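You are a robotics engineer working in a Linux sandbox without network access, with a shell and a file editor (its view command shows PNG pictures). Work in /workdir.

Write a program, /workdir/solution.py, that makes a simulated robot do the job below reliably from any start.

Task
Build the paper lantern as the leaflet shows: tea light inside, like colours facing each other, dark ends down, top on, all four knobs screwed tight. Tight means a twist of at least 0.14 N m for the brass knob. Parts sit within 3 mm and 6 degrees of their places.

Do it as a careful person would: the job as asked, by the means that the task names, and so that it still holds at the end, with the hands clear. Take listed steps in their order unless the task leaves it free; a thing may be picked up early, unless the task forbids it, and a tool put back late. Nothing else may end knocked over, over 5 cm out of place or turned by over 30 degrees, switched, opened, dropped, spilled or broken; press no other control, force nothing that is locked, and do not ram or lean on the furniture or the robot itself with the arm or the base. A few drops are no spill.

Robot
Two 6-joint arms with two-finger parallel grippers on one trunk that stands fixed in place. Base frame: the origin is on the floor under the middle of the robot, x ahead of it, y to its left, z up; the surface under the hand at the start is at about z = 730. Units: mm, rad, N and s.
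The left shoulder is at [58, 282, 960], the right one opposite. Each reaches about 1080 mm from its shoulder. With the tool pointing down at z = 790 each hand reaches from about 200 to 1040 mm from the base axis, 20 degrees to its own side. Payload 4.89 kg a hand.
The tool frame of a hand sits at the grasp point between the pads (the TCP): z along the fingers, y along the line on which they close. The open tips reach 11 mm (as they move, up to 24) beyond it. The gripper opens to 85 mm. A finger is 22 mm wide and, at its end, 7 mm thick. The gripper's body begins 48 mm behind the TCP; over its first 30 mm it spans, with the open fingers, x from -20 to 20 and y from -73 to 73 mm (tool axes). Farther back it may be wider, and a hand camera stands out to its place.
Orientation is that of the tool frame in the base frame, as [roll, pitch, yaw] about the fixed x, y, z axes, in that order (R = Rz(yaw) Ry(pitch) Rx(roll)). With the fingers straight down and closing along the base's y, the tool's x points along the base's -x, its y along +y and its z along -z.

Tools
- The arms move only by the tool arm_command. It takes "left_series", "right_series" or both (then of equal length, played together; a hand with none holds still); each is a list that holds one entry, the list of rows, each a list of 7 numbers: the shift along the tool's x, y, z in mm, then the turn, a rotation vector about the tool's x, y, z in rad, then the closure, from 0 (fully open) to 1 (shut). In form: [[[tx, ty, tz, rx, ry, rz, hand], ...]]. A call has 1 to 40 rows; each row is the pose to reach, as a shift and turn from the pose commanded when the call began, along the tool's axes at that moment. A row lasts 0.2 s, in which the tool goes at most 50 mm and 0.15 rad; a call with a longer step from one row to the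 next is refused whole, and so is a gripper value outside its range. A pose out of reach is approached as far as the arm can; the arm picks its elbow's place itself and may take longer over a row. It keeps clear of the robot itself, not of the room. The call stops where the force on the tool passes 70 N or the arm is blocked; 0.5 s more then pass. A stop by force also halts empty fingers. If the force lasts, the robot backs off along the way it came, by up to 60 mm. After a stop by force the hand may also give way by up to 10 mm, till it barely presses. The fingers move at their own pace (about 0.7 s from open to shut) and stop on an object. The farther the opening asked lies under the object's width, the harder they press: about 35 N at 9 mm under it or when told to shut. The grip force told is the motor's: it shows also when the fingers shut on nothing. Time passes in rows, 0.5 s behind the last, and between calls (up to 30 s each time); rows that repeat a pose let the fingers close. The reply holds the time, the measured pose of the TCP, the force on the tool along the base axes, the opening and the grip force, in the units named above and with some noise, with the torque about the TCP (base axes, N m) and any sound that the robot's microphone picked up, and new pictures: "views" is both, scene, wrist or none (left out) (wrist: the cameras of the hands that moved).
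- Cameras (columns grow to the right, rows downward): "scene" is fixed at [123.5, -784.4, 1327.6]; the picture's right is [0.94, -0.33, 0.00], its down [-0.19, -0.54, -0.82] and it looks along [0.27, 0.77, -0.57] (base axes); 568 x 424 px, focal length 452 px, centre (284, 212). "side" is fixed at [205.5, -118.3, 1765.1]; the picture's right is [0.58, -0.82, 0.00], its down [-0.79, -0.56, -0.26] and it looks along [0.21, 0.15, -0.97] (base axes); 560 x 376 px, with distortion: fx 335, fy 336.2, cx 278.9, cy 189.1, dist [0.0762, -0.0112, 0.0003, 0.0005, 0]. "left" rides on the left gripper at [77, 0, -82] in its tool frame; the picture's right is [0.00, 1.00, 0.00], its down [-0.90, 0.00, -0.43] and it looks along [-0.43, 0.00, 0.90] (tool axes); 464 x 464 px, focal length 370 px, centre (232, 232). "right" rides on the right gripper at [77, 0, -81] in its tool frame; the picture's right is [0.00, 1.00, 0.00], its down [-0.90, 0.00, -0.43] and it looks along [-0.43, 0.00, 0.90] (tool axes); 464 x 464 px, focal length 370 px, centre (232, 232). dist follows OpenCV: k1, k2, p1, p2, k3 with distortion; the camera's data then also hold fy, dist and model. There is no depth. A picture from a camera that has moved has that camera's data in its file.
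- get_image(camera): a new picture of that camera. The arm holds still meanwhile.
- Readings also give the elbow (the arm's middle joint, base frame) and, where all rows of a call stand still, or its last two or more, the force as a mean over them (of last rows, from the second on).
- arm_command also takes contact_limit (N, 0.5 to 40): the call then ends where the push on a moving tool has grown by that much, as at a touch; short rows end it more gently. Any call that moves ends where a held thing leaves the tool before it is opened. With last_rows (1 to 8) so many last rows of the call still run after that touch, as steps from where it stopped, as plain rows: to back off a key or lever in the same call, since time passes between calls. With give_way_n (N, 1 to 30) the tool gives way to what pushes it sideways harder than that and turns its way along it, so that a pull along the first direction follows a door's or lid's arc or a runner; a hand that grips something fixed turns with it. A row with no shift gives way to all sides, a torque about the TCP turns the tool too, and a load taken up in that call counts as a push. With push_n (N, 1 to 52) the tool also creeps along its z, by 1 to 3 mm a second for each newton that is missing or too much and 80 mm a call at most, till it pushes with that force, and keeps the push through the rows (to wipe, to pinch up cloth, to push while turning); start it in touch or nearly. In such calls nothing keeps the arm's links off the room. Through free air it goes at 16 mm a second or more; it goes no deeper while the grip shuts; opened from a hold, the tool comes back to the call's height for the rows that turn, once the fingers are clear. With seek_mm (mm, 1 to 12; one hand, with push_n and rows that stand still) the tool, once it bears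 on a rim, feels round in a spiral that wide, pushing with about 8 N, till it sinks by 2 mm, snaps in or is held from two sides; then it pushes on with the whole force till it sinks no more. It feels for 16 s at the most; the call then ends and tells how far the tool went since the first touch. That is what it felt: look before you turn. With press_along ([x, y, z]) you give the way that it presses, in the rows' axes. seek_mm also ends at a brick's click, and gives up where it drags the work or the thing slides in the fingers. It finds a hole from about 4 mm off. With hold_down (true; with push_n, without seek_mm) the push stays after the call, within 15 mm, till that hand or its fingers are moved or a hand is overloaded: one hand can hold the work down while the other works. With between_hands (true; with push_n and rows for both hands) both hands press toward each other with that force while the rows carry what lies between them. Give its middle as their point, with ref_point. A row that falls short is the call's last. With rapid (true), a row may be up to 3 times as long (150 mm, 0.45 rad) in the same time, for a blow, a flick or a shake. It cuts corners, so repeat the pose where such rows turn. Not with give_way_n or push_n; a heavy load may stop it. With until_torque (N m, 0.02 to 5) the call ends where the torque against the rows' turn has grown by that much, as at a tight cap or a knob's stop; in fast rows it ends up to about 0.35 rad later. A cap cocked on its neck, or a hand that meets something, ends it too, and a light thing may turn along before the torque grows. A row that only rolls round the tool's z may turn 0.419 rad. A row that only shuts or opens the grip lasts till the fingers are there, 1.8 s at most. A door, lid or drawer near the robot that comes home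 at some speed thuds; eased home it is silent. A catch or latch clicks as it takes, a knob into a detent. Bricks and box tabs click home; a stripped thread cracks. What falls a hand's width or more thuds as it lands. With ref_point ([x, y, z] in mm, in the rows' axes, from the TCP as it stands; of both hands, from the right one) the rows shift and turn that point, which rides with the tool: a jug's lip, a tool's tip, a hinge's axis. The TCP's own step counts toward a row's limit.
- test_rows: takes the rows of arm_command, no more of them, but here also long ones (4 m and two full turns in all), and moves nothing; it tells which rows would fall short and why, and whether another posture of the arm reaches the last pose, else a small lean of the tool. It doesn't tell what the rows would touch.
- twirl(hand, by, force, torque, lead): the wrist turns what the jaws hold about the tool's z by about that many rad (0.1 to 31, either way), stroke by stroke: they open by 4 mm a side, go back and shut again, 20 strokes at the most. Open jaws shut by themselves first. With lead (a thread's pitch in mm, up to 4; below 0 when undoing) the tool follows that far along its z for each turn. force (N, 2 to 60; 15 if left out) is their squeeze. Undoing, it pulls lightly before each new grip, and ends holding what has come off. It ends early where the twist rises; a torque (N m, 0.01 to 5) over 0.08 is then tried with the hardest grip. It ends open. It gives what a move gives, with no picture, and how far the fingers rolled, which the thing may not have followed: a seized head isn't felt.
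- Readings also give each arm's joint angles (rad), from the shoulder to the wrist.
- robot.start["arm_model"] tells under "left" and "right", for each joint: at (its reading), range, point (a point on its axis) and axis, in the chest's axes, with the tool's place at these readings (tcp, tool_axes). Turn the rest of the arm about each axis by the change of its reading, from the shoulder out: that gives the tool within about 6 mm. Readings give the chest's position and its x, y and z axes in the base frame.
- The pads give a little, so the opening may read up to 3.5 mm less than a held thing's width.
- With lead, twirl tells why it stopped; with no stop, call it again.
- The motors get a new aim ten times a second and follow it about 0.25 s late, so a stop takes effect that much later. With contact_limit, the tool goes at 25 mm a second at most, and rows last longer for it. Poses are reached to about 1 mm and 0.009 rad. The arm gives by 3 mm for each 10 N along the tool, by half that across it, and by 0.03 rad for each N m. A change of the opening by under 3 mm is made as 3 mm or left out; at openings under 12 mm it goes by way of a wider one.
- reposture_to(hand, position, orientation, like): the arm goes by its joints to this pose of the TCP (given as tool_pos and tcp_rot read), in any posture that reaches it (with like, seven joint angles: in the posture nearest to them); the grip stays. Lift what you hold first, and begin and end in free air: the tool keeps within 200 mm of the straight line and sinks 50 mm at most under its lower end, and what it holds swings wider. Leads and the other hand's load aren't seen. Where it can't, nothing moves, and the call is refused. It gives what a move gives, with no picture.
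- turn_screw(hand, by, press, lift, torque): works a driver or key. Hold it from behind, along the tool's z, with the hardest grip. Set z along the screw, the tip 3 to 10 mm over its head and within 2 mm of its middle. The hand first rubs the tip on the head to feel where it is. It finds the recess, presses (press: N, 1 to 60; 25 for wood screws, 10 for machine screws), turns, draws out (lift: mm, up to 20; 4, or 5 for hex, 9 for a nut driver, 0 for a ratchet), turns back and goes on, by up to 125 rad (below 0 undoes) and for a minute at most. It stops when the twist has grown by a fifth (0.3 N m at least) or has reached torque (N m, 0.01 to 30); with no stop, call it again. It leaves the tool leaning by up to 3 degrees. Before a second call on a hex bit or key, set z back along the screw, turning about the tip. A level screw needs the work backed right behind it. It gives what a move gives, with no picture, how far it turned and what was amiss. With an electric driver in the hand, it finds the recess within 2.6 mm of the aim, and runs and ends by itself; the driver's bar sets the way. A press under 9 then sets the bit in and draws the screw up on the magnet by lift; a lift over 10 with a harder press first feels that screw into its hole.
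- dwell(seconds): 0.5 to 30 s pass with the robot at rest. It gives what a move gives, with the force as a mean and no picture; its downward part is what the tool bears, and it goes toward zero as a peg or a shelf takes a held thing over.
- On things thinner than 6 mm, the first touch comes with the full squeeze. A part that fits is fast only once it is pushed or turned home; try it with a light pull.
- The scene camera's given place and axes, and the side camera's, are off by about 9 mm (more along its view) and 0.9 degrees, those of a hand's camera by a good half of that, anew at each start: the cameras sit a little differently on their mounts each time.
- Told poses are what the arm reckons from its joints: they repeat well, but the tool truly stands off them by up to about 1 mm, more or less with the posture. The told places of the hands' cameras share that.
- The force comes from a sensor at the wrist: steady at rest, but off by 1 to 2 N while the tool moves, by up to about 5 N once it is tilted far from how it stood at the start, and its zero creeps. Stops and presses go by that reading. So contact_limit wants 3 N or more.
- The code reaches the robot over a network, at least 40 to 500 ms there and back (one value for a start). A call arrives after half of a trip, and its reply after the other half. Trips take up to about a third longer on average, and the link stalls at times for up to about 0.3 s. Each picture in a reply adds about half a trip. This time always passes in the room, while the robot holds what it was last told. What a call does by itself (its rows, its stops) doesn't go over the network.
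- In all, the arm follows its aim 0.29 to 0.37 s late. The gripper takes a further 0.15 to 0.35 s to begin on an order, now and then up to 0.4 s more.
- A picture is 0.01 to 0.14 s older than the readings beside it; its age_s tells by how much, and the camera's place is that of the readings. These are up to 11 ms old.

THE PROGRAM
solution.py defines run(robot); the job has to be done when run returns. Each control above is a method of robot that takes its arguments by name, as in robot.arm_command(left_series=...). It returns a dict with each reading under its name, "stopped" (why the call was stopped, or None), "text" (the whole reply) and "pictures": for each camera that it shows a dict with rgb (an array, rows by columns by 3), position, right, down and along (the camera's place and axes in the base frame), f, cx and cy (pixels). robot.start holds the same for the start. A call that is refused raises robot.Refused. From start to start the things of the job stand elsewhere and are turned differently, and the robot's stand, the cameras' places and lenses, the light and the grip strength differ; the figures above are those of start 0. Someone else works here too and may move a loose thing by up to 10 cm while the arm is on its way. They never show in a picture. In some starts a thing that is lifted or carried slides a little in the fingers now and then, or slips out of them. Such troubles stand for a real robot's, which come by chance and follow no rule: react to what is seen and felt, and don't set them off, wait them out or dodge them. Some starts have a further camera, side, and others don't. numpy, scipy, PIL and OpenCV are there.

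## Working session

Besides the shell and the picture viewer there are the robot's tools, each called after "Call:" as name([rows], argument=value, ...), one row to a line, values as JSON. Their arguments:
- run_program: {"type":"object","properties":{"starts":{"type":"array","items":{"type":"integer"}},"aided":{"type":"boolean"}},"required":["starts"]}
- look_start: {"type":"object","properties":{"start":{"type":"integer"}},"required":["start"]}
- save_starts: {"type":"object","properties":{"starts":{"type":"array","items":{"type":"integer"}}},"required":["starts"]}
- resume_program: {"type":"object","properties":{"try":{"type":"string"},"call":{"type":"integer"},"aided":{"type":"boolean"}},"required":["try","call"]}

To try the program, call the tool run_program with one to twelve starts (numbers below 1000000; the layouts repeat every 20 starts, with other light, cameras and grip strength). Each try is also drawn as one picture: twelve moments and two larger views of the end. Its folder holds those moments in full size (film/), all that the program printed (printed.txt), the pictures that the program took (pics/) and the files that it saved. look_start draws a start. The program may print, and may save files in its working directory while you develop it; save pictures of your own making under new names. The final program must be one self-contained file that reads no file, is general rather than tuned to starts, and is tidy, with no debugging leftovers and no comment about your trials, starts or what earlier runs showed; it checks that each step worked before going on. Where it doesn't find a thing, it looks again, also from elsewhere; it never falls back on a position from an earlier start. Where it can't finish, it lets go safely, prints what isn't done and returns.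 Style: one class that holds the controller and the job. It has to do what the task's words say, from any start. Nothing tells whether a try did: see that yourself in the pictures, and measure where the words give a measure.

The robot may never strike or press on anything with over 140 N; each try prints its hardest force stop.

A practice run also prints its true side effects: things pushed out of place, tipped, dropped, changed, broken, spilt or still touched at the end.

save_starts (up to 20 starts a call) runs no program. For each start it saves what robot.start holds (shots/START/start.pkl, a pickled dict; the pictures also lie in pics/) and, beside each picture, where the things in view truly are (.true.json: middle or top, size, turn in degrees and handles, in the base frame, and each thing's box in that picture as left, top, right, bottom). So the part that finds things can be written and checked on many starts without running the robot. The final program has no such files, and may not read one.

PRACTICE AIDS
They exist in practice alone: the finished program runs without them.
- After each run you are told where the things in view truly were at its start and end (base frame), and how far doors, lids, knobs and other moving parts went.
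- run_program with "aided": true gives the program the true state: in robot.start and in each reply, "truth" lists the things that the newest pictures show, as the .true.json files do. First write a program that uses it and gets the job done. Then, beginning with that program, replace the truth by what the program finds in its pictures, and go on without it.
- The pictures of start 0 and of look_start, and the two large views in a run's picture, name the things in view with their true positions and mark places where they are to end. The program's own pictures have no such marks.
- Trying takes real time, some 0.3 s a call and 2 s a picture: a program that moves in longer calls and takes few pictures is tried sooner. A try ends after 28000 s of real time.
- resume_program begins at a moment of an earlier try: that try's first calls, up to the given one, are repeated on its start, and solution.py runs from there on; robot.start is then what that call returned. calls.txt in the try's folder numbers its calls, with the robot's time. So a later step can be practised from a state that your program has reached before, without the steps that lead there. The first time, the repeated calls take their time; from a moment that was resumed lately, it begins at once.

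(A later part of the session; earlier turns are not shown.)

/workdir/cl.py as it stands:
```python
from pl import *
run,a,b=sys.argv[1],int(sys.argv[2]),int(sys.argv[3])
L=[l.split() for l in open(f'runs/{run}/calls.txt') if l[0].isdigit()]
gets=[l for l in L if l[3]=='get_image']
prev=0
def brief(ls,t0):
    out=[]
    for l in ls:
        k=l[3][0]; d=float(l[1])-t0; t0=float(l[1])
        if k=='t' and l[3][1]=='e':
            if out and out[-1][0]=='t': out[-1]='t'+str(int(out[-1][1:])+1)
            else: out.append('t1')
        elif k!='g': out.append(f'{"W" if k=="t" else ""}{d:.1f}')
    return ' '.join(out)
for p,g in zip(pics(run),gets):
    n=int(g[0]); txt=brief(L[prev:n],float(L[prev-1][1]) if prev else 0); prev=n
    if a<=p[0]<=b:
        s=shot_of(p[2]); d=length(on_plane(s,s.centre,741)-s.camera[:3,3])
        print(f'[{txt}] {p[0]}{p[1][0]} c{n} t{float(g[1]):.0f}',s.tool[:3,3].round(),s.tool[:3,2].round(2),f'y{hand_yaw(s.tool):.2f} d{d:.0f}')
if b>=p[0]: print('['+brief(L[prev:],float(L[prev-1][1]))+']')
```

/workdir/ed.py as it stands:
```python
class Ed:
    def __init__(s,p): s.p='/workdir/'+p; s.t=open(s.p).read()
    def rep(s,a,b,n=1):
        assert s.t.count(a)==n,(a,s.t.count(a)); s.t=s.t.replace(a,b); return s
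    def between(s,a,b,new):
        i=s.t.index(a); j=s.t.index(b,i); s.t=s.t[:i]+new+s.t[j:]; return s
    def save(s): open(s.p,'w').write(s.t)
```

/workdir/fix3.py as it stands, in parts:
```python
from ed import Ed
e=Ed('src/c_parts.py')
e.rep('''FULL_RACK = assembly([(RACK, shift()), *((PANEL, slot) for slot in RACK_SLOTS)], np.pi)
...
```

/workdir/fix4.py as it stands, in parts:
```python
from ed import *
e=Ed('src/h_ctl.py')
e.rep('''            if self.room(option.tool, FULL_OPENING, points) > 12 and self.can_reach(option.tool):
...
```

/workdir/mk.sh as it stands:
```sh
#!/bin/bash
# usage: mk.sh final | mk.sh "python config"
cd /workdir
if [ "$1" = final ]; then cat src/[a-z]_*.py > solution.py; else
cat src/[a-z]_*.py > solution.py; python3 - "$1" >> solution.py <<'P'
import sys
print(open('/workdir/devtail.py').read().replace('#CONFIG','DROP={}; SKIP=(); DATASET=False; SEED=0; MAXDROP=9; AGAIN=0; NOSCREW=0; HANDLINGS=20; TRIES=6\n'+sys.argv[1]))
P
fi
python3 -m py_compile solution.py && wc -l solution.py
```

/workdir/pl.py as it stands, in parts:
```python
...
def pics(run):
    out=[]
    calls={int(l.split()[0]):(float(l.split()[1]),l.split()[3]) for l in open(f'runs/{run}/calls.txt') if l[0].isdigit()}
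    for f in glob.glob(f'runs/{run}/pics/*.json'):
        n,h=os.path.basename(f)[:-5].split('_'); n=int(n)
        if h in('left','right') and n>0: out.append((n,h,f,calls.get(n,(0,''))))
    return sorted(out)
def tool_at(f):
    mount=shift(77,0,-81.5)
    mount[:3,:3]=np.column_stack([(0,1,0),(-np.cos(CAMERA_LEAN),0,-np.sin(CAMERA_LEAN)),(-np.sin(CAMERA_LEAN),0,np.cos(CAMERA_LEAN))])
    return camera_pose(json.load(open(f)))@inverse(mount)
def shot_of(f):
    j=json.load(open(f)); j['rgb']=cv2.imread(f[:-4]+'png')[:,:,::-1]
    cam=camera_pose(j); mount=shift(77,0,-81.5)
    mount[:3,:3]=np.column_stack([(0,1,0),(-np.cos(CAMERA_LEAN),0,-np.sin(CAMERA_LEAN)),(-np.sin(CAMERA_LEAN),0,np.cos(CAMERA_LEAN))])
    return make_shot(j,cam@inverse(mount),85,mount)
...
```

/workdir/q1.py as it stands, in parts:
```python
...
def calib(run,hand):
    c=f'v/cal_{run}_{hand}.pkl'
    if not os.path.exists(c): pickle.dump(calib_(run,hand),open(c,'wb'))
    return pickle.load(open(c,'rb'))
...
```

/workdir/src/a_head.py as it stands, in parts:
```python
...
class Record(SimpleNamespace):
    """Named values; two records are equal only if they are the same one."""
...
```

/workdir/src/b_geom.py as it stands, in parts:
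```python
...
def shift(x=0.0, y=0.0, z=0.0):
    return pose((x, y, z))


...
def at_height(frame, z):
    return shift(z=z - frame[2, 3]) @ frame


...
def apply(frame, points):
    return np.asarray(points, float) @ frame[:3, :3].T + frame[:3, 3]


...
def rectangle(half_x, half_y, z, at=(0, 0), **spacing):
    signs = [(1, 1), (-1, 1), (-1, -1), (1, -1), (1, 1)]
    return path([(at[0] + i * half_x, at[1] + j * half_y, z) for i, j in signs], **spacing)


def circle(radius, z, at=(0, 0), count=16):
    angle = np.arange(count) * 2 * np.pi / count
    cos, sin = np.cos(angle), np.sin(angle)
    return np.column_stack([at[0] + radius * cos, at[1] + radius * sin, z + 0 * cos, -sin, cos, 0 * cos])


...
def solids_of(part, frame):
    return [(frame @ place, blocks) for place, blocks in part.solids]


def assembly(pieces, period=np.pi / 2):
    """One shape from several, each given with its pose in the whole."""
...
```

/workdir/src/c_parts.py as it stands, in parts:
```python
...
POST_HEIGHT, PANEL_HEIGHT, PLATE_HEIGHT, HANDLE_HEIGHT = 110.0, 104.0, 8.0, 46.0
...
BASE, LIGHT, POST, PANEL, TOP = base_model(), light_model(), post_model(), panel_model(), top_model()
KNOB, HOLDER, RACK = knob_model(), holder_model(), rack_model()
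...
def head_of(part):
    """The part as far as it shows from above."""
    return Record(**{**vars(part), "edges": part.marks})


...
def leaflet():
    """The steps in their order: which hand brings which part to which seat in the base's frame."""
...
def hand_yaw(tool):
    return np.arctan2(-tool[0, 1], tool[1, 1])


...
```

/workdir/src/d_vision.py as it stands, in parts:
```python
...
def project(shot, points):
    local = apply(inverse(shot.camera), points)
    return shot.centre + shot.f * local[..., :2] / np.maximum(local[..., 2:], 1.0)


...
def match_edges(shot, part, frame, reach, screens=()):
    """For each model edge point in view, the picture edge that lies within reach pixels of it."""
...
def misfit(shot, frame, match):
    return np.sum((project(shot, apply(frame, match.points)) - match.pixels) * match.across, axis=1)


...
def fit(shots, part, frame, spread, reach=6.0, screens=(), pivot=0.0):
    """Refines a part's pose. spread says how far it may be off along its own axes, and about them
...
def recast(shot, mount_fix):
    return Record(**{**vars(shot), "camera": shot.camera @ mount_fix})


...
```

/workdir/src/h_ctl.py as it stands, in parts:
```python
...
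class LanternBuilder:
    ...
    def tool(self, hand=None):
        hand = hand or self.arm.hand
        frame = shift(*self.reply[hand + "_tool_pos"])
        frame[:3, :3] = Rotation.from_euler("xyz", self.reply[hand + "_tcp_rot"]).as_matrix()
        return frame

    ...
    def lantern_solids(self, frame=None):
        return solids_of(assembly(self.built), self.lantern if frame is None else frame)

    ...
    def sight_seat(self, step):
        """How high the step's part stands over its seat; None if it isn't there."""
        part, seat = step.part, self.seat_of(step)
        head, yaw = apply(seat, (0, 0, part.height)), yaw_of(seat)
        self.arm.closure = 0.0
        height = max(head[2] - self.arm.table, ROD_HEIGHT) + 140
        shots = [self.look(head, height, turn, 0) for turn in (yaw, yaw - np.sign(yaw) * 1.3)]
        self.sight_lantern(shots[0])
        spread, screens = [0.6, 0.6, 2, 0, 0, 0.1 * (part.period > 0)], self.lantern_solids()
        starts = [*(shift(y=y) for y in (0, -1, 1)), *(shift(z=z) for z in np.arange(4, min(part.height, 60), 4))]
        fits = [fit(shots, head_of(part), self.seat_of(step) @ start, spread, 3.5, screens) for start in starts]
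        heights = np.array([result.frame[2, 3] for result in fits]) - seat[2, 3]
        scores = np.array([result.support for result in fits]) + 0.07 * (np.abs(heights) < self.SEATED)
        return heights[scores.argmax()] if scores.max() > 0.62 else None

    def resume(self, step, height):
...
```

```bash
cd /workdir && cat q1.py | head -50; cat > q9.py <<'E'
from q1 import *
run=sys.argv[1]; ns=list(map(int,sys.argv[2:]))
mount,base=calib(run,'left')[:2]
P={n:f for n,h,f,c in pics(run)}
steps=leaflet(); built=[(BASE,shift())]+[(s.part,s.seat) for s in steps[:9]]
tiles=[]
for a,b in zip(ns[::2],ns[1::2]):
    shots=[recast(shot_of(P[n]),mount) for n in (a,b)]
    whole=fit(shots[:1],assembly(built),base,[3,3,0,0,0,0.03],8)
    scr=solids_of(assembly(built),whole.frame)
    lan=fit(shots[:1],BASE,whole.frame,[0.5,0.5,0,0,0,0.006],2.5,scr[1:]).frame
    print('lantern',whole.support,(lan-base)[:3,3].round(1))
    seat=lan@steps[9].seat
    r=fit(shots,head_of(TOP),seat,[0.6,0.6,2,0,0,0.1],3.5,solids_of(assembly(built),lan))
    print(a,b,r.support,r.values.round(2))
    for s in shots:
        im=cv2.resize(np.uint8(s.rgb),None,fx=2,fy=2,interpolation=cv2.INTER_CUBIC)
        m=match_edges(s,head_of(TOP),r.frame,1.5,solids_of(assembly(built),lan))
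        e=misfit(s,r.frame,m)
        for p,w,x in zip(project(s,apply(r.frame,m.points)),m.weight,e):
            c=(0,255,0) if w>0.5 and abs(x)<0.9 else (255,0,0) if w>0.5 else (0,128,255)
            cv2.circle(im,tuple(np.int32(np.round(p*2+0.5))),1,c,-1)
        tiles.append(im[60:760,110:810])
from PIL import Image
rows=[np.hstack(tiles[i:i+2]) for i in range(0,len(tiles),2)]
Image.fromarray(np.vstack(rows)).save('v/a.png')
E
python q9.py 052_start140 358 361
```

```text
from pl import *
def calib(run,hand):
    c=f'v/cal_{run}_{hand}.pkl'
    if not os.path.exists(c): pickle.dump(calib_(run,hand),open(c,'wb'))
    return pickle.load(open(c,'rb'))
def calib_(run,hand):
    P=[p for p in pics(run) if p[1]==hand][:7]
    S=[shot_of(p[2]) for p in P]
    rough=find_base(S[0],on_plane(S[0],S[0].centre,730),280)
    fr=[find_base(s,rough[:3,3],35,yaw_of(rough),0.08) for s in S[1:]]
    fix,base,sup=solve_mount(S[1:],fr); return fix,base,sup
def groups(run,a,b,fix):
    out=[];cur=[]
    for n,h,f,c in pics(run):
        if not a<=n<=b: continue
        s=recast(shot_of(f),fix); s.n=n; s.t=c[0]; d=length(on_plane(s,s.centre,741)-s.camera[:3,3])
        if d<260: cur.append(s)
        else:
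            if len(cur)>=3: out.append(cur)
            cur=[]
    if len(cur)>=3: out.append(cur)
    return out
if __name__=='__main__':
    run=sys.argv[1]; a,b=int(sys.argv[2]),int(sys.argv[3])
    fix,base,sup=calib(run,'right'); print(base[:3,3],np.round(sup,2),fix[:3,3],turn_of(fix))
    ims=[]
    for g in groups(run,a,b,fix)[:int(sys.argv[4])]:
        m=on_plane(g[0],g[0].centre,base[2,3]+10.5)
        f=knob_pose(g[:3],m,())
        e=examine(g,KNOB,f) if len(g)>3 else None
        tilt=np.degrees(np.arccos(f[2,2]))
        print(g[0].n,g[0].t,middle_of(KNOB,f).round(1),f'tilt {tilt:.0f} az {np.degrees(np.arctan2(f[1,2],f[0,2])):.0f}','grasp z',g[-1].tool[:3,2].round(2),f'yaw {hand_yaw(g[-1].tool):.2f}', 'axis.toolz',round(f[:3,2]@g[-1].tool[:3,2],2),'axis.tooly',round(f[:3,2]@g[-1].tool[:3,1],2), e and round(e.support,2))
        for s in g[:4]:
            c=project(s,middle_of(KNOB,f)); im=cv2.resize(cv2.getRectSubPix(s.rgb[:,:,::-1].copy(),(80,80),tuple(map(float,c))),None,fx=2,fy=2,interpolation=cv2.INTER_CUBIC).clip(0,255).astype(np.uint8)
            p=(project(s,apply(f,[(0,0,0),(0,0,21.5)]))-c)*2+79.5
            cv2.circle(im,tuple(int(v) for v in p[0]),3,(0,0,255),-1); cv2.circle(im,tuple(int(v) for v in p[1]),3,(0,255,0),-1)
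            cv2.putText(im,str(s.n),(2,12),0,0.45,(255,255,255)); ims.append(im)
        while len(ims)%4: ims.append(ims[0]*0)
    sheet(ims,8)
lantern 0.18792544 [0.5 0.6 0. ]
358 361 0.5263384 [-0.44 -0.12 -0.66  0.  ]
```

View /workdir/v/a.png

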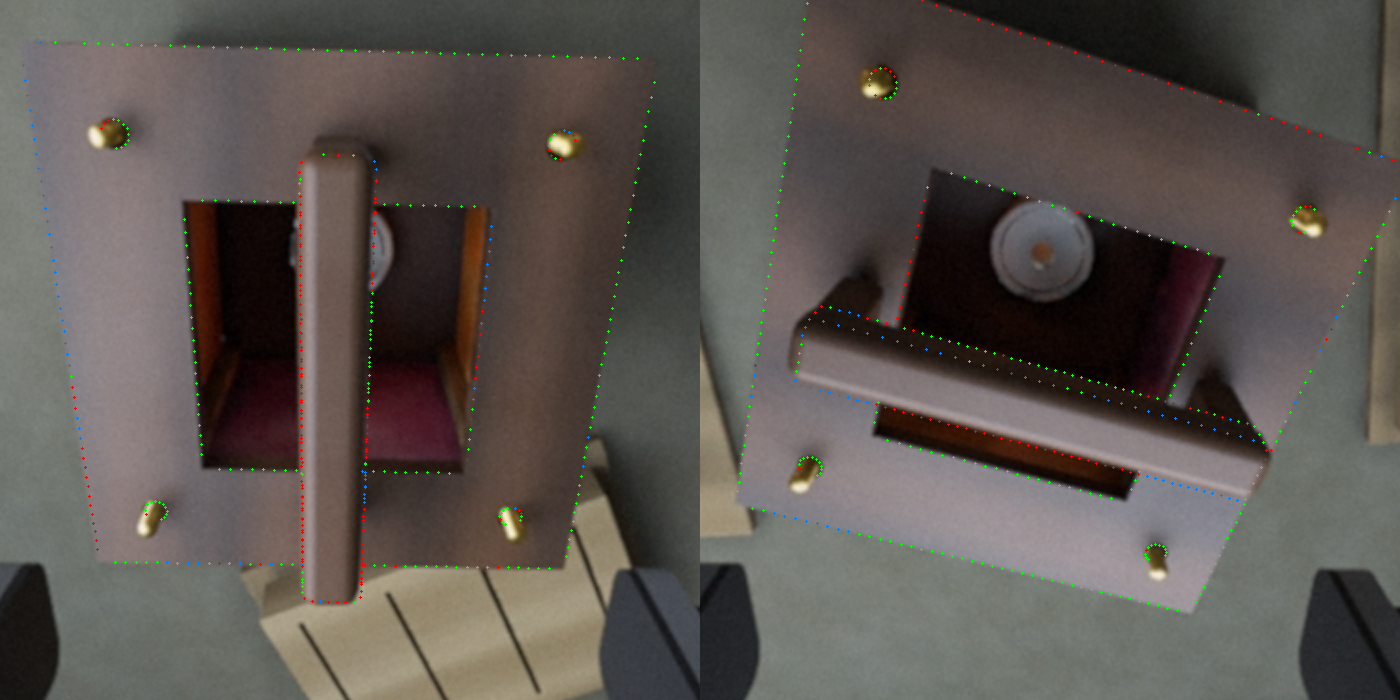

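```bash
cd /workdir && cat > q10.py <<'E'
from q1 import *
steps=leaflet(); built=[(BASE,shift())]+[(s.part,s.seat) for s in steps[:9]]
face=np.vstack([rectangle(68, 68, PLATE_HEIGHT, trim=3), rectangle(36, 36, PLATE_HEIGHT, trim=3)])
FACE=Record(**{**vars(TOP),'edges':face,'hulls':[]})
for run in sys.argv[1:]:
    mount,base=calib(run,'left')[:2]
    L=[(n,h,Record(tool=tool_at(f),f=f)) for n,h,f,c in pics(run)]
    for (n,h,s),(m,g,t) in zip(L,L[1:]):
        if h==g=='left' and s.tool[2,2]<-0.995 and t.tool[2,2]<-0.995 and abs(abs(hand_yaw(s.tool)-hand_yaw(t.tool))-1.3)<0.03 and 952<s.tool[2,3]<970 and abs(s.tool[2,3]-t.tool[2,3])<3 and n>75:
            shots=[recast(shot_of(x.f),mount) for x in (s,t)]
            scr=solids_of(assembly(built),base)
            seat=base@steps[9].seat
            seat=fit(shots,head_of(TOP),seat,[6,6,2,0,0,0.1],12).frame; seat=at_height(seat,(base@steps[9].seat)[2,3])
            r=fit(shots,head_of(TOP),seat,[0.6,0.6,2,0,0,0.1],3.5,scr)
            q=fit(shots,FACE,seat,[0.6,0.6,2,0,0,0.1],3.5,scr)
            u=fit(shots,FACE,seat,[0.6,0.6,2,0.02,0.02,0.1],3.5,scr)
            w=fit(shots,head_of(TOP),seat,[0.6,0.6,2,0.02,0.02,0.1],3.5,scr)
            print(run,n,f'all {r.support:.2f}/{r.values[2]:.1f} face {q.support:.2f}/{q.values[2]:.1f} face+tilt {u.support:.2f}/{u.values[2]:.1f}',np.degrees(u.values[3:5]).round(1),f'all+tilt {w.support:.2f}/{w.values[2]:.1f}',np.degrees(w.values[3:5]).round(1),flush=True)
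            break
E
export OMP_NUM_THREADS=1; (python q10.py $(cd runs; ls -d 047_* 052_*) > v/o1.txt 2>&1 &  python q10.py $(cd runs; ls -d 048_* 050_*) > v/o2.txt 2>&1; wait); cat v/o1.txt v/o2.txt | cut -c1-150
```

```text
047_start100 371 all 0.80/1.2 face 0.87/1.3 face+tilt 0.91/1.3 [-0.1  0.4] all+tilt 0.81/1.3 [-0.   0.4]
047_start101 363 all 0.82/0.6 face 0.92/0.7 face+tilt 0.92/0.7 [-0.   0.1] all+tilt 0.81/0.7 [0.2 0. ]
047_start102 360 all 0.82/0.4 face 0.93/0.4 face+tilt 0.93/0.4 [ 0. -0.] all+tilt 0.82/0.4 [ 0.1 -0. ]
047_start103 413 all 0.78/-0.0 face 0.89/0.0 face+tilt 0.88/0.0 [-0.2  0.1] all+tilt 0.78/-0.0 [0.2 0.1]
047_start104 371 all 0.72/0.2 face 0.83/0.2 face+tilt 0.82/0.2 [-0.1 -0.1] all+tilt 0.72/0.2 [ 0.1 -0.1]
047_start105 360 all 0.69/0.2 face 0.79/0.2 face+tilt 0.75/0.3 [-0.4  0. ] all+tilt 0.68/0.1 [0.3 0.1]
047_start106 394 all 0.80/0.5 face 0.92/0.5 face+tilt 0.92/0.5 [-0.   0.1] all+tilt 0.80/0.5 [0.1 0.1]
047_start107 362 all 0.70/0.7 face 0.85/0.7 face+tilt 0.85/0.8 [0.2 0. ] all+tilt 0.71/0.6 [-0.1  0.1]
047_start108 930 all 0.41/0.5 face 0.43/0.5 face+tilt 0.43/0.6 [ 0.1 -0.2] all+tilt 0.40/0.6 [ 0.3 -0.3]
047_start109 355 all 0.80/0.8 face 0.94/0.8 face+tilt 0.93/0.8 [-0. -0.] all+tilt 0.81/0.8 [0.2 0. ]
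052_start124 357 all 0.78/0.5 face 0.85/0.4 face+tilt 0.86/0.4 [0.2 0.1] all+tilt 0.77/0.3 [0.3 0.1]
052_start132 365 all 0.74/0.1 face 0.86/0.1 face+tilt 0.87/0.1 [-0.2 -0. ] all+tilt 0.73/0.1 [ 0.1 -0. ]
052_start133 376 all 0.69/0.2 face 0.86/0.2 face+tilt 0.86/0.2 [ 0. -0.] all+tilt 0.75/0.2 [0.3 0. ]
052_start134 364 all 0.78/0.4 face 0.89/0.4 face+tilt 0.89/0.4 [0.  0.1] all+tilt 0.76/0.3 [0.2 0.1]
052_start136 359 all 0.83/1.0 face 0.94/1.1 face+tilt 0.94/1.2 [ 0.2 -0.1] all+tilt 0.82/1.0 [-0.1 -0.1]
052_start137 358 all 0.80/0.6 face 0.91/0.6 face+tilt 0.91/0.6 [ 0. -0.] all+tilt 0.79/0.6 [ 0.1 -0. ]
052_start138 359 all 0.84/0.5 face 0.94/0.5 face+tilt 0.94/0.5 [ 0.1 -0.1] all+tilt 0.83/0.6 [ 0.1 -0.1]
052_start139 535 all 0.33/0.8 face 0.45/0.7 face+tilt 0.44/1.0 [ 0.  -0.4] all+tilt 0.35/0.9 [ 0.4 -0.5]
052_start140 358 all 0.53/-0.7 face 0.67/-0.6 face+tilt 0.68/-0.6 [-0.  -0.1] all+tilt 0.56/-0.6 [ 0.4 -0.1]
052_start144 360 all 0.75/0.1 face 0.88/0.1 face+tilt 0.87/0.1 [0.1 0.1] all+tilt 0.75/0.0 [0.2 0.2]
052_start145 360 all 0.75/0.8 face 0.87/0.8 face+tilt 0.88/0.9 [ 0.1 -0.2] all+tilt 0.75/0.8 [-0.2 -0.2]
052_start151 360 all 0.76/0.2 face 0.89/0.3 face+tilt 0.89/0.2 [-0.   0.2] all+tilt 0.77/0.2 [0.2 0.2]
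048_start110 429 all 0.81/0.5 face 0.92/0.6 face+tilt 0.92/0.6 [ 0.1 -0.2] all+tilt 0.81/0.6 [ 0.1 -0.2]
048_start111 356 all 0.73/0.4 face 0.89/0.5 face+tilt 0.91/0.5 [-0.   0.3] all+tilt 0.79/0.5 [0.2 0.2]
048_start112 359 all 0.82/0.8 face 0.96/0.8 face+tilt 0.96/0.9 [ 0.2 -0. ] all+tilt 0.82/0.8 [-0. -0.]
048_start113 425 all 0.81/0.4 face 0.94/0.5 face+tilt 0.94/0.5 [ 0. -0.] all+tilt 0.81/0.5 [ 0.1 -0.1]
048_start114 362 all 0.79/0.9 face 0.91/0.9 face+tilt 0.91/0.9 [ 0.1 -0.1] all+tilt 0.77/0.9 [ 0.2 -0.1]
048_start115 359 all 0.68/0.3 face 0.77/0.4 face+tilt 0.80/0.4 [-0.1  0.1] all+tilt 0.68/0.3 [ 0.2 -0. ]
048_start116 364 all 0.83/0.8 face 0.94/0.8 face+tilt 0.95/0.9 [ 0.1 -0.3] all+tilt 0.84/0.9 [ 0.1 -0.3]
048_start117 358 all 0.65/0.0 face 0.80/0.1 face+tilt 0.82/0.1 [-0.  -0.1] all+tilt 0.69/0.0 [ 0.2 -0.1]
048_start118 355 all 0.80/0.8 face 0.89/0.9 face+tilt 0.90/0.9 [ 0.1 -0.1] all+tilt 0.79/0.9 [-0.1 -0.1]
048_start119 359 all 0.65/0.1 face 0.73/0.2 face+tilt 0.77/0.1 [-0.2  0.4] all+tilt 0.71/-0.0 [0.2 0.4]
048_start125 366 all 0.84/0.7 face 0.92/0.7 face+tilt 0.93/0.8 [ 0.2 -0.1] all+tilt 0.86/0.8 [ 0.1 -0. ]
048_start128 353 all 0.78/0.8 face 0.86/0.8 face+tilt 0.88/0.9 [ 0.1 -0.1] all+tilt 0.78/0.9 [ 0.2 -0. ]
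050_start120 364 all 0.77/0.2 face 0.85/0.2 face+tilt 0.85/0.3 [-0.1  0.1] all+tilt 0.75/0.2 [0.2 0.1]
050_start121 360 all 0.84/0.9 face 0.95/0.9 face+tilt 0.95/0.9 [ 0.2 -0.1] all+tilt 0.84/0.9 [-0.  0.]
050_start122 358 all 0.72/0.2 face 0.79/0.2 face+tilt 0.79/0.2 [-0.3  0. ] all+tilt 0.73/0.2 [0.3 0. ]
050_start123 355 all 0.85/0.3 face 0.93/0.4 face+tilt 0.93/0.4 [ 0.  -0.2] all+tilt 0.85/0.4 [ 0.1 -0.1]
050_start124 369 all 0.82/0.7 face 0.91/0.7 face+tilt 0.91/0.8 [0.2 0. ] all+tilt 0.82/0.8 [ 0.2 -0. ]
050_start126 358 all 0.79/0.7 face 0.94/0.7 face+tilt 0.94/0.7 [0. 0.] all+tilt 0.79/0.6 [-0.1  0.1]
050_start127 363 all 0.81/0.5 face 0.87/0.6 face+tilt 0.87/0.7 [0.2 0.1] all+tilt 0.78/0.7 [0.2 0.1]
050_start129 355 all 0.81/0.6 face 0.93/0.6 face+tilt 0.93/0.6 [-0.  -0.1] all+tilt 0.80/0.6 [ 0.1 -0.1]
050_start130 358 all 0.78/0.3 face 0.89/0.3 face+tilt 0.89/0.3 [ 0.1 -0.1] all+tilt 0.77/0.3 [ 0.2 -0.1]
050_start131 361 all 0.44/1.8 face 0.54/2.3 face+tilt 0.93/2.7 [-2. -0.] all+tilt 0.81/2.6 [-1.8 -0. ]
050_start135 353 all 0.78/0.4 face 0.87/0.5 face+tilt 0.88/0.5 [ 0.1 -0.1] all+tilt 0.76/0.5 [ 0.1 -0.1]
050_start148 376 all 0.70/0.2 face 0.80/0.2 face+tilt 0.81/0.2 [0.  0.2] all+tilt 0.71/0.1 [0.3 0.2]
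```

```bash
cd /workdir && export OMP_NUM_THREADS=1; (for r in $(cd runs; ls -d 052_*); do python q5.py $r; done > v/o1.txt 2>&1 & for r in $(cd runs; ls -d 050_*); do python q5.py $r; done > v/o2.txt 2>&1; wait); python - <<'E'
import re
for l in open('/workdir/v/o1.txt').readlines()+open('/workdir/v/o2.txt').readlines():
    d={}
    for k,a,h,b,g,x in re.findall(r'(\w{3}) ([\d.]+)/([-\d.]+)\[([\d.]+)/([-\d.]+)\](!?)',l):
        d.setdefault(k,[]).append((float(b),float(g),x))
    print(l[:3],' | '.join(f"{k} {min(v for v,g,x in s):.2f} h{min(g for v,g,x in s):.1f}..{max(g for v,g,x in s):.1f}{'!'*sum(x=='!' for v,g,x in s)}" for k,s in d.items()))
E
```

```text
124 tea 0.91 h1.3..1.3 | pos 0.93 h0.3..0.5 | pan 1.00 h0.5..1.3 | top 0.78 h0.5..0.5 | kno 0.72 h-0.7..-0.0
132 tea 0.96 h0.9..0.9 | pos 0.95 h0.1..0.9 | pan 1.00 h0.1..0.8 | top 0.74 h0.1..0.1 | kno 0.70 h0.3..0.7
133 tea 0.98 h1.4..1.4 | pos 0.96 h0.4..1.0 | pan 0.84 h-1.2..-0.4 | top 0.69 h0.2..0.2 | kno 0.74 h-0.1..0.4
134 tea 0.93 h1.2..1.2 | pos 0.95 h0.4..1.8 | pan 0.99 h0.1..1.6 | top 0.78 h0.4..0.4 | kno 0.76 h0.8..1.1
136 tea 0.90 h1.5..1.5 | pos 0.94 h-0.5..0.6 | pan 1.00 h1.0..1.4 | top 0.83 h1.1..1.1 | kno 0.72 h-0.7..0.2
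137 tea 0.93 h1.7..1.7 | pos 0.96 h0.2..0.7 | pan 0.88 h-0.1..0.8 | top 0.81 h0.6..0.6 | kno 0.74 h0.1..1.0
138 tea 0.97 h0.7..0.7 | pos 0.97 h0.4..1.3 | pan 0.86 h-0.3..1.1 | top 0.84 h0.5..0.5 | kno 0.79 h0.3..1.1
139 tea 0.92 h0.9..0.9 | pos 0.97 h0.3..0.9 | pan 0.00 h-4.0..56.5!!!!!!!!!!!
140 tea 0.96 h0.8..0.8 | pos 0.85 h-0.1..0.1 | pan 0.95 h-1.7..-0.9 | top 0.56 h-0.6..-0.6 | kno 0.09 h-0.7..10.4!!!!!
144 tea 0.92 h0.3..0.3 | pos 0.80 h0.1..0.8 | pan 1.00 h-0.4..0.3 | top 0.75 h0.1..0.1 | kno 0.81 h0.2..0.6
145 tea 0.93 h1.7..1.7 | pos 0.95 h0.6..1.2 | pan 0.99 h0.9..1.4 | top 0.75 h0.8..0.8 | kno 0.76 h0.7..1.5
151 tea 0.97 h0.8..0.8 | pos 0.97 h0.5..0.9 | pan 1.00 h-0.8..0.3 | top 0.77 h0.3..0.3 | kno 0.79 h0.5..0.8
120 tea 0.94 h0.9..0.9 | pos 0.94 h-0.9..-0.1 | pan 0.82 h-0.8..0.4 | top 0.77 h0.2..0.2 | kno 0.72 h-1.4..-0.5
121 tea 0.93 h1.1..1.1 | pos 0.96 h0.3..0.6 | pan 1.00 h0.7..1.4 | top 0.84 h0.9..0.9 | kno 0.76 h-0.3..0.8
122 tea 0.92 h0.2..0.2 | pos 0.93 h-0.9..-0.0 | pan 0.84 h-0.5..0.1 | top 0.73 h0.2..0.2 | kno 0.72 h-1.0..-0.4
123 tea 0.95 h1.2..1.2 | pos 0.89 h0.3..0.7 | pan 1.00 h-0.2..0.4 | top 0.85 h0.3..0.3 | kno 0.67 h-0.1..0.7
124 tea 0.90 h1.6..1.6 | pos 0.96 h0.3..0.7 | pan 1.00 h0.0..1.2 | top 0.82 h0.7..0.7 | kno 0.75 h-0.7..-0.2
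126 tea 0.95 h0.7..0.7 | pos 0.94 h0.0..0.9 | pan 0.99 h1.1..1.5 | top 0.79 h0.7..0.7 | kno 0.78 h0.5..1.2
127 tea 0.90 h1.0..1.0 | pos 0.94 h0.3..0.6 | pan 1.00 h-0.0..0.6 | top 0.81 h0.5..0.5 | kno 0.72 h-0.4..0.2
129 tea 0.92 h1.5..1.5 | pos 0.81 h0.1..0.7 | pan 1.00 h0.8..1.3 | top 0.82 h0.6..0.6 | kno 0.61 h-0.3..1.2
130 tea 0.95 h0.6..0.6 | pos 0.84 h-0.3..0.3 | pan 0.85 h-0.0..0.8 | top 0.78 h0.3..0.3 | kno 0.74 h-0.9..-0.4
131 tea 0.95 h0.8..0.8 | pos 0.96 h0.0..0.3 | pan 1.00 h-0.3..0.6 | top 0.46 h0.4..2.7!!! | kno 0.78 h0.0..0.2
135 tea 0.93 h0.6..0.6 | pos 0.96 h0.2..0.6 | pan 0.99 h0.1..0.6 | top 0.77 h0.4..0.4 | kno 0.72 h0.2..0.9
148 tea 0.94 h0.8..0.8 | pos 0.95 h-0.2..0.4 | pan 0.99 h-0.2..0.1 | top 0.70 h0.2..0.2 | kno 0.74 h-0.8..0.6
```

```bash
cd /workdir && python cl.py 052_start139 95 540 | cut -c1-210
```

```text
[3.1 3.7 2.8 1.7 2.1 t1 2.3] 98r c80 t122 [434.  48. 931.] [ 0.  0. -1.] y0.35 d301
[t1 3.5] 101r c83 t126 [449.  97. 931.] [ 0. -0. -1.] y-0.94 d301
[t1 3.1] 105r c86 t130 [ 586. -106.  994.] [-0.43  0.   -0.9 ] y-0.00 d360
[t1 5.2] 109r c89 t136 [ 552. -105.  882.] [ 0.  0. -1.] y1.57 d246
[1.1 2.9 0.9 1.9 2.4 3.9] 117r c96 t149 [ 504.  126. 1005.] [ 0.  0. -1.] y0.35 d383
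[1.3 6.7 5.8 5.8 1.7 2.1 t1 1.9] 128r c105 t174 [505. 127. 931.] [ 0.  0. -1.] y0.35 d302
[t1 3.6] 132r c108 t178 [505. 125. 931.] [ 0. -0. -1.] y-0.94 d301
[t1 3.2] 135r c111 t182 [ 586. -155.  994.] [-0.43  0.   -0.9 ] y-0.00 d360
[t1 5.1] 139r c114 t188 [ 552. -156.  882.] [ 0.  0. -1.] y-1.56 d246
[1.1 3.0 0.9 1.9 2.3 4.7] 147r c121 t202 [ 538.   32. 1006.] [-0.    0.01 -1.  ] y0.35 d384
[1.4 6.9 5.7 5.9 1.7 2.1 t1 1.9] 158r c130 t228 [540.  33. 931.] [-0.  0. -1.] y0.35 d300
[t1 3.5] 161r c133 t231 [540.  31. 931.] [-0. -0. -1.] y-0.95 d301
[t1 3.1] 164r c136 t235 [ 587. -205.  994.] [-0.43  0.   -0.9 ] y0.00 d360
[t1 4.9] 168r c139 t241 [ 552. -205.  882.] [ 0.  0. -1.] y1.57 d246
[1.1 2.9 0.9 1.9 2.3 3.9] 176r c146 t254 [ 410.   92. 1005.] [ 0. -0. -1.] y0.35 d383
[1.3 1.9 7.0 5.7 5.8 1.7 2.2 t1 1.9] 187r c156 t281 [412.  92. 931.] [ 0. -0. -1.] y0.35 d301
[t1 3.5] 191r c159 t285 [412.  90. 931.] [-0. -0. -1.] y-0.95 d301
[t1 3.6] 194r c162 t289 [ 587. -256.  994.] [-0.43 -0.   -0.9 ] y0.00 d360
[t1 3.5] 197r c165 t294 [ 553. -255.  882.] [ 0.  0. -1.] y-0.01 d246
[1.1 2.9 1.1 1.9 2.3 3.5] 205r c172 t306 [ 444.   -2. 1006.] [-0.01  0.   -1.  ] y0.35 d383
[1.3 2.1 6.8 1.3 1.1 2.0 1.9] 214r c180 t323 [ 445.   -1. 1005.] [ 0.    0.01 -1.  ] y0.35 d383
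[1.4 6.8 5.8 5.5 1.7 2.1 t1 1.9] 224r c189 t348 [445.  -1. 931.] [ 0.01  0.   -1.  ] y0.35 d301
[t1 3.5] 227r c192 t352 [445.  -4. 931.] [ 0.  0. -1.] y-0.95 d300
[4.2 t1 2.7] 232l c196 t359 [545. 286. 989.] [-0.43 -0.   -0.9 ] y-0.00 d355
[t1 5.5] 235l c199 t366 [510. 286. 877.] [-0.  0. -1.] y1.47 d241
[0.9 2.9 1.0 1.7 2.3 5.9] 243l c206 t381 [546.  90. 991.] [ 0.  0. -1.] y-1.22 d367
[1.7 6.5 3.3 4.1 5.3 1.6 2.1 t1 1.9] 254l c216 t408 [521.  78. 931.] [ 0.  0. -1.] y-1.22 d301
[t1 3.5] 257l c219 t412 [522.  80. 932.] [-0.  0. -1.] y0.08 d302
[t1 2.7] 260l c222 t415 [499. 291. 990.] [-0.43 -0.   -0.9 ] y0.00 d355
[t1 5.3] 264l c225 t422 [465. 291. 876.] [-0.    0.01 -1.  ] y1.47 d241
[1.0 2.9 1.0 1.9 2.3 3.5] 271l c232 t434 [447. 135. 990.] [ 0.  0. -1.] y0.36 d367
[1.6 6.6 3.3 4.1 5.6 1.7 2.1 t1 1.9] 282l c242 t461 [458. 110. 931.] [-0.  0. -1.] y0.36 d301
[t1 3.5] 285l c245 t465 [458. 109. 931.] [ 0.  0. -1.] y-0.94 d301
[t1 3.1] 288l c248 t469 [455. 296. 990.] [-0.43  0.   -0.9 ] y0.00 d355
[t1 5.1] 292l c251 t475 [420. 295. 876.] [ 0. -0. -1.] y1.47 d240
[1.0 2.9 0.9 1.7 2.4 3.3 t1 4.7] 301l c260 t492 [428.  45. 931.] [ 0.  0. -1.] y-1.21 d301
[t1 3.5] 305l c263 t496 [429.  46. 932.] [ 0.  0. -1.] y0.09 d302
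[t1 2.4] 308l c266 t499 [ 325.  163. 1011.] [-0.  0. -1.] y0.00 d389
[t1 4.8] 311l c269 t504 [ 455.  238. 1010.] [-0.  0. -1.] y-2.10 d389
[t4 3.9] 317l c275 t508 [289. 265. 973.] [ 0.23 -0.19 -0.96] y-0.70 d390
[t1 3.9] 320l c278 t512 [290.  60. 973.] [ 0.22  0.19 -0.96] y0.70 d391
[t1 5.8 4.1 5.5 1.7 t1 3.6] 329l c286 t549 [ 273.  165. 1011.] [-0.  0. -1.] y0.00 d389
[t1 4.8] 332l c289 t554 [ 403.  239. 1010.] [-0. -0. -1.] y-2.10 d388
[t6 3.9] 341l c297 t558 [238. 267. 973.] [ 0.23 -0.19 -0.96] y-0.70 d390
[t1 3.6] 344l c300 t562 [237.  62. 973.] [ 0.23  0.19 -0.95] y0.70 d392
[t8 3.7 4.2 8.8 1.9 1.1 t1 2.7] 361l c316 t602 [ 253.   69. 1010.] [-0.  0. -1.] y0.00 d389
[t1 4.7] 364l c319 t606 [ 383.  143. 1010.] [ 0.  0. -1.] y-2.10 d389
[t7 4.0] 373l c328 t611 [217. 171. 973.] [ 0.23 -0.19 -0.95] y-0.70 d391
[t1 3.9] 376l c331 t615 [217. -34. 973.] [ 0.23  0.19 -0.95] y0.70 d391
[t2 3.7 4.2 6.1 1.2 t1 2.9] 386l c340 t646 [ 278.   22. 1011.] [-0.  0. -1.] y0.00 d389
[t1 4.8] 389l c343 t651 [ 408.   97. 1010.] [-0.  0. -1.] y-2.10 d388
[t7 3.9] 398l c352 t655 [242. 125. 973.] [ 0.23 -0.19 -0.96] y-0.70 d391
[t1 4.0] 401l c355 t660 [242. -81. 973.] [ 0.23  0.19 -0.95] y0.70 d391
[t1 4.0 3.3 2.1 2.6 2.5 8.7 3.5 2.0 1.7 4.1 t1 6.3] 417l c369 t711 [427.  44. 932.] [ 0.  0. -1.] y-1.21 d302
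[t1 3.6] 420l c372 t714 [429.  46. 932.] [-0.    0.01 -1.  ] y0.08 d302
[t1 2.3] 423l c375 t717 [ 274.   25. 1010.] [-0.  0. -1.] y0.00 d388
[t1 4.8] 426l c378 t722 [ 404.   98. 1011.] [-0.  0. -1.] y-2.10 d389
[t7 5.9] 435l c387 t729 [239. -78. 973.] [ 0.23  0.19 -0.95] y0.70 d391
[t1 3.5] 438l c390 t732 [239. 128. 973.] [ 0.22 -0.19 -0.96] y-0.70 d389
[t1 4.9 3.6 2.1 2.6 1.7 8.7 3.5 1.9 2.4 t1 5.1 5.8 1.7 3.3 1.7 2.3 t1 6.0 4.6 1.7 2.9 1.7] 464l c414 t811 [355. -26. 823.] [-0.  0. -1.] y-1.05 d181
[2.3 2.4] 467l c417 t816 [404.  34. 990.] [ 0.  0. -1.] y-1.22 d366
[t1 3.5] 470l c420 t820 [ 510.   64. 1087.] [-0.43 -0.   -0.9 ] y0.00 d452
[6.3] 472l c422 t826 [413.  37. 990.] [-0.  0. -1.] y-1.21 d366
[1.7 6.5 3.3 4.1 5.6 1.7 2.2 t1 1.9] 483l c432 t853 [438.  48. 932.] [ 0. -0. -1.] y-1.21 d302
[t1 3.5] 486l c435 t857 [439.  50. 931.] [ 0. -0. -1.] y0.09 d301
[t1 3.3] 489l c438 t860 [589. 281. 988.] [-0.43  0.   -0.9 ] y-0.00 d354
[t1 5.3] 492l c441 t867 [555. 281. 876.] [-0.  0. -1.] y1.47 d240
[1.0 2.9 0.9 1.7 2.3 3.5] 500l c448 t880 [511.  -6. 990.] [ 0.  0. -1.] y0.37 d366
[1.7 6.5 3.3 4.1 4.9 1.7 2.2 t1 1.9] 510l c458 t906 [503.  22. 932.] [-0. -0. -1.] y0.36 d302
[t1 3.6] 513l c461 t910 [502.  19. 932.] [ 0.  0. -1.] y-0.94 d302
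[t1 3.2] 516l c464 t913 [695. 104. 947.] [-0.43  0.   -0.9 ] y-0.00 d313
[t1 5.0] 519l c467 t919 [661. 102. 818.] [ 0.  0. -1.] y-1.56 d176
[1.2 2.9 0.9 1.7 2.3 2.7] 527l c474 t931 [494.  40. 941.] [ 0. -0. -1.] y-1.21 d312
[1.6 6.8 3.1 1.7 2.1 t1 2.9] 535l c482 t949 [486.  57. 960.] [ 0.  0. -1.] y-1.21 d333
[t1 3.5] 538l c485 t953 [494.  68. 960.] [ 0.  0. -1.] y0.09 d333
```

```bash
cd /workdir && python - <<'E'
from ed import Ed
Ed('src/c_parts.py').rep('''    """The part as far as it shows from above."""
    return Record(**{**vars(part), "edges": part.marks})
''','''    """The part as far as it shows sharply from above."""
    return Record(**vars(part) | ({"hulls": []} if part is TOP else {"edges": part.marks}))
''').save()
e=Ed('src/h_ctl.py')
e.rep('''        """How high the step's part stands over its seat; None if it isn't there."""''','''        """How high the step's part stands over its seat; None if it isn't there, or sits askew."""''')
e.rep('''        spread, screens = [0.6, 0.6, 2, 0, 0, 0.1 * (part.period > 0)], self.lantern_solids()
''','''        tilt, screens = 0.02 * (part is TOP), self.lantern_solids()
        spread = [0.6, 0.6, 2, tilt, tilt, 0.1 * (part.period > 0)]
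''')
e.rep('''        return heights[scores.argmax()] if scores.max() > 0.62 else None
''','''        best = scores.argmax()
        level = fits[best].frame[2, 2] > np.cos(0.02)
        return heights[best] if level and scores[best] > (0.5 if part is KNOB else 0.62) else None
''')
e.save()
E
python --version; sed -n 1,30p src/b_geom.py | head -5; grep -n "def model" -A14 src/b_geom.py; export OMP_NUM_THREADS=1; (for r in 052_start140 048_start119 048_start115; do python q5.py $r; done > v/o1.txt 2>&1 & for r in 050_start131 047_start105 048_start117; do python q5.py $r; done > v/o2.txt 2>&1; wait); cat v/o1.txt v/o2.txt | sed 's/| pos.*| pan[^|]*|/|/' | cut -c1-330
```

```text
Python 3.13.15

# ---------------------------------------------------------------------------------------- poses

def pose(position=(0, 0, 0), turn=(0, 0, 0)):
    """Pose from a position and a rotation vector."""
100:def model(edges=(), hulls=(), blocks=(), marks=None, period=np.pi / 2, **handling):
101-    """A shape: its sharp edges, convex pieces seen by their outline, blocks that fill it, the level
102-    edges by which it is searched for, and the turn after which it looks the same (0 if round)."""
103-    edges = np.vstack([np.zeros((0, 6)), *edges])
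104-    return Record(edges=edges, hulls=list(hulls), solids=[(np.eye(4), np.array(blocks))], period=period,
105-                  marks=edges if marks is None else np.vstack(marks), **handling)
106-
107-
108-def solids_of(part, frame):
109-    return [(frame @ place, blocks) for place, blocks in part.solids]
110-
111-
112-def assembly(pieces, period=np.pi / 2):
113-    """One shape from several, each given with its pose in the whole."""
114-    def carried(lines, place):
140 tea 0.96/0.7[0.96/0.8] | top 0.68/-0.6[0.71/-0.6] | kno 0.04/0.2[0.09/10.4]!361 | kno 0.06/0.1[0.10/4.3]!364 | kno 0.07/-1.1[0.11/4.0]!405 | kno 0.05/-0.1[0.10/5.2]!408 | kno 0.08/-1.1[0.11/8.8]!412 | kno 0.76/-0.6[0.77/-0.5] | kno 0.78/-0.7[0.78/-0.7] | kno 0.68/-0.2[0.69/-0.1] | kno 0.72/-0.2[0.74/-0.3]
119 tea 0.92/0.3[0.92/0.5] | top 0.77/0.1[0.78/0.1] | kno 0.84/-0.9[0.84/-0.7] | kno 0.80/-1.1[0.80/-0.8] | kno 0.81/-0.9[0.84/-0.9] | kno 0.80/-1.2[0.83/-0.9]
115 tea 0.92/1.1[0.92/1.3] | top 0.79/0.4[0.80/0.4] | kno 0.75/0.7[0.77/1.2] | kno 0.84/0.7[0.84/0.7] | kno 0.78/0.4[0.80/0.6] | kno 0.83/0.8[0.85/0.9]
131 tea 0.94/0.5[0.95/0.8] | top 0.89/2.7[0.89/2.7]!361 | top 0.90/2.8[0.90/2.8]!364 | top 0.76/2.6[0.92/2.7]!367 | top 0.89/0.3[0.90/0.3] | kno 0.76/-0.0[0.78/0.2] | kno 0.81/0.1[0.82/0.0] | kno 0.80/0.2[0.80/0.2] | kno 0.83/0.1[0.83/0.1]
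105 tea 0.91/0.4[0.91/0.7] | top 0.76/0.3[0.76/0.3] | kno 0.03/0.7[0.06/6.2]!363 | kno 0.03/0.0[0.07/20.9]!366 | kno 0.85/-0.6[0.87/-0.6] | kno 0.75/-0.1[0.77/-0.0] | kno 0.76/-0.3[0.78/-0.4]
117 tea 0.95/0.6[0.95/0.6] | top 0.79/0.1[0.79/0.1] | kno 0.75/0.1[0.77/0.3] | kno 0.79/-0.2[0.79/-0.2] | kno 0.71/-0.0[0.73/0.1] | kno 0.79/-0.0[0.81/0.1]
```

```bash
cd /workdir && ./mk.sh final && python lint.py && cp solution.py final_v5.py && rm -rf old10 && cp -r src old10 && awk 'length>120' solution.py | wc -l
```

```text
2098 solution.py
unused globals []
Record unused methods []
Trouble unused methods []
OutOfReach unused methods []
LanternBuilder unused methods ['__init__']
unused record fields []
stored never read []
drive UNDEFINED ['rest', 'step']
0
```

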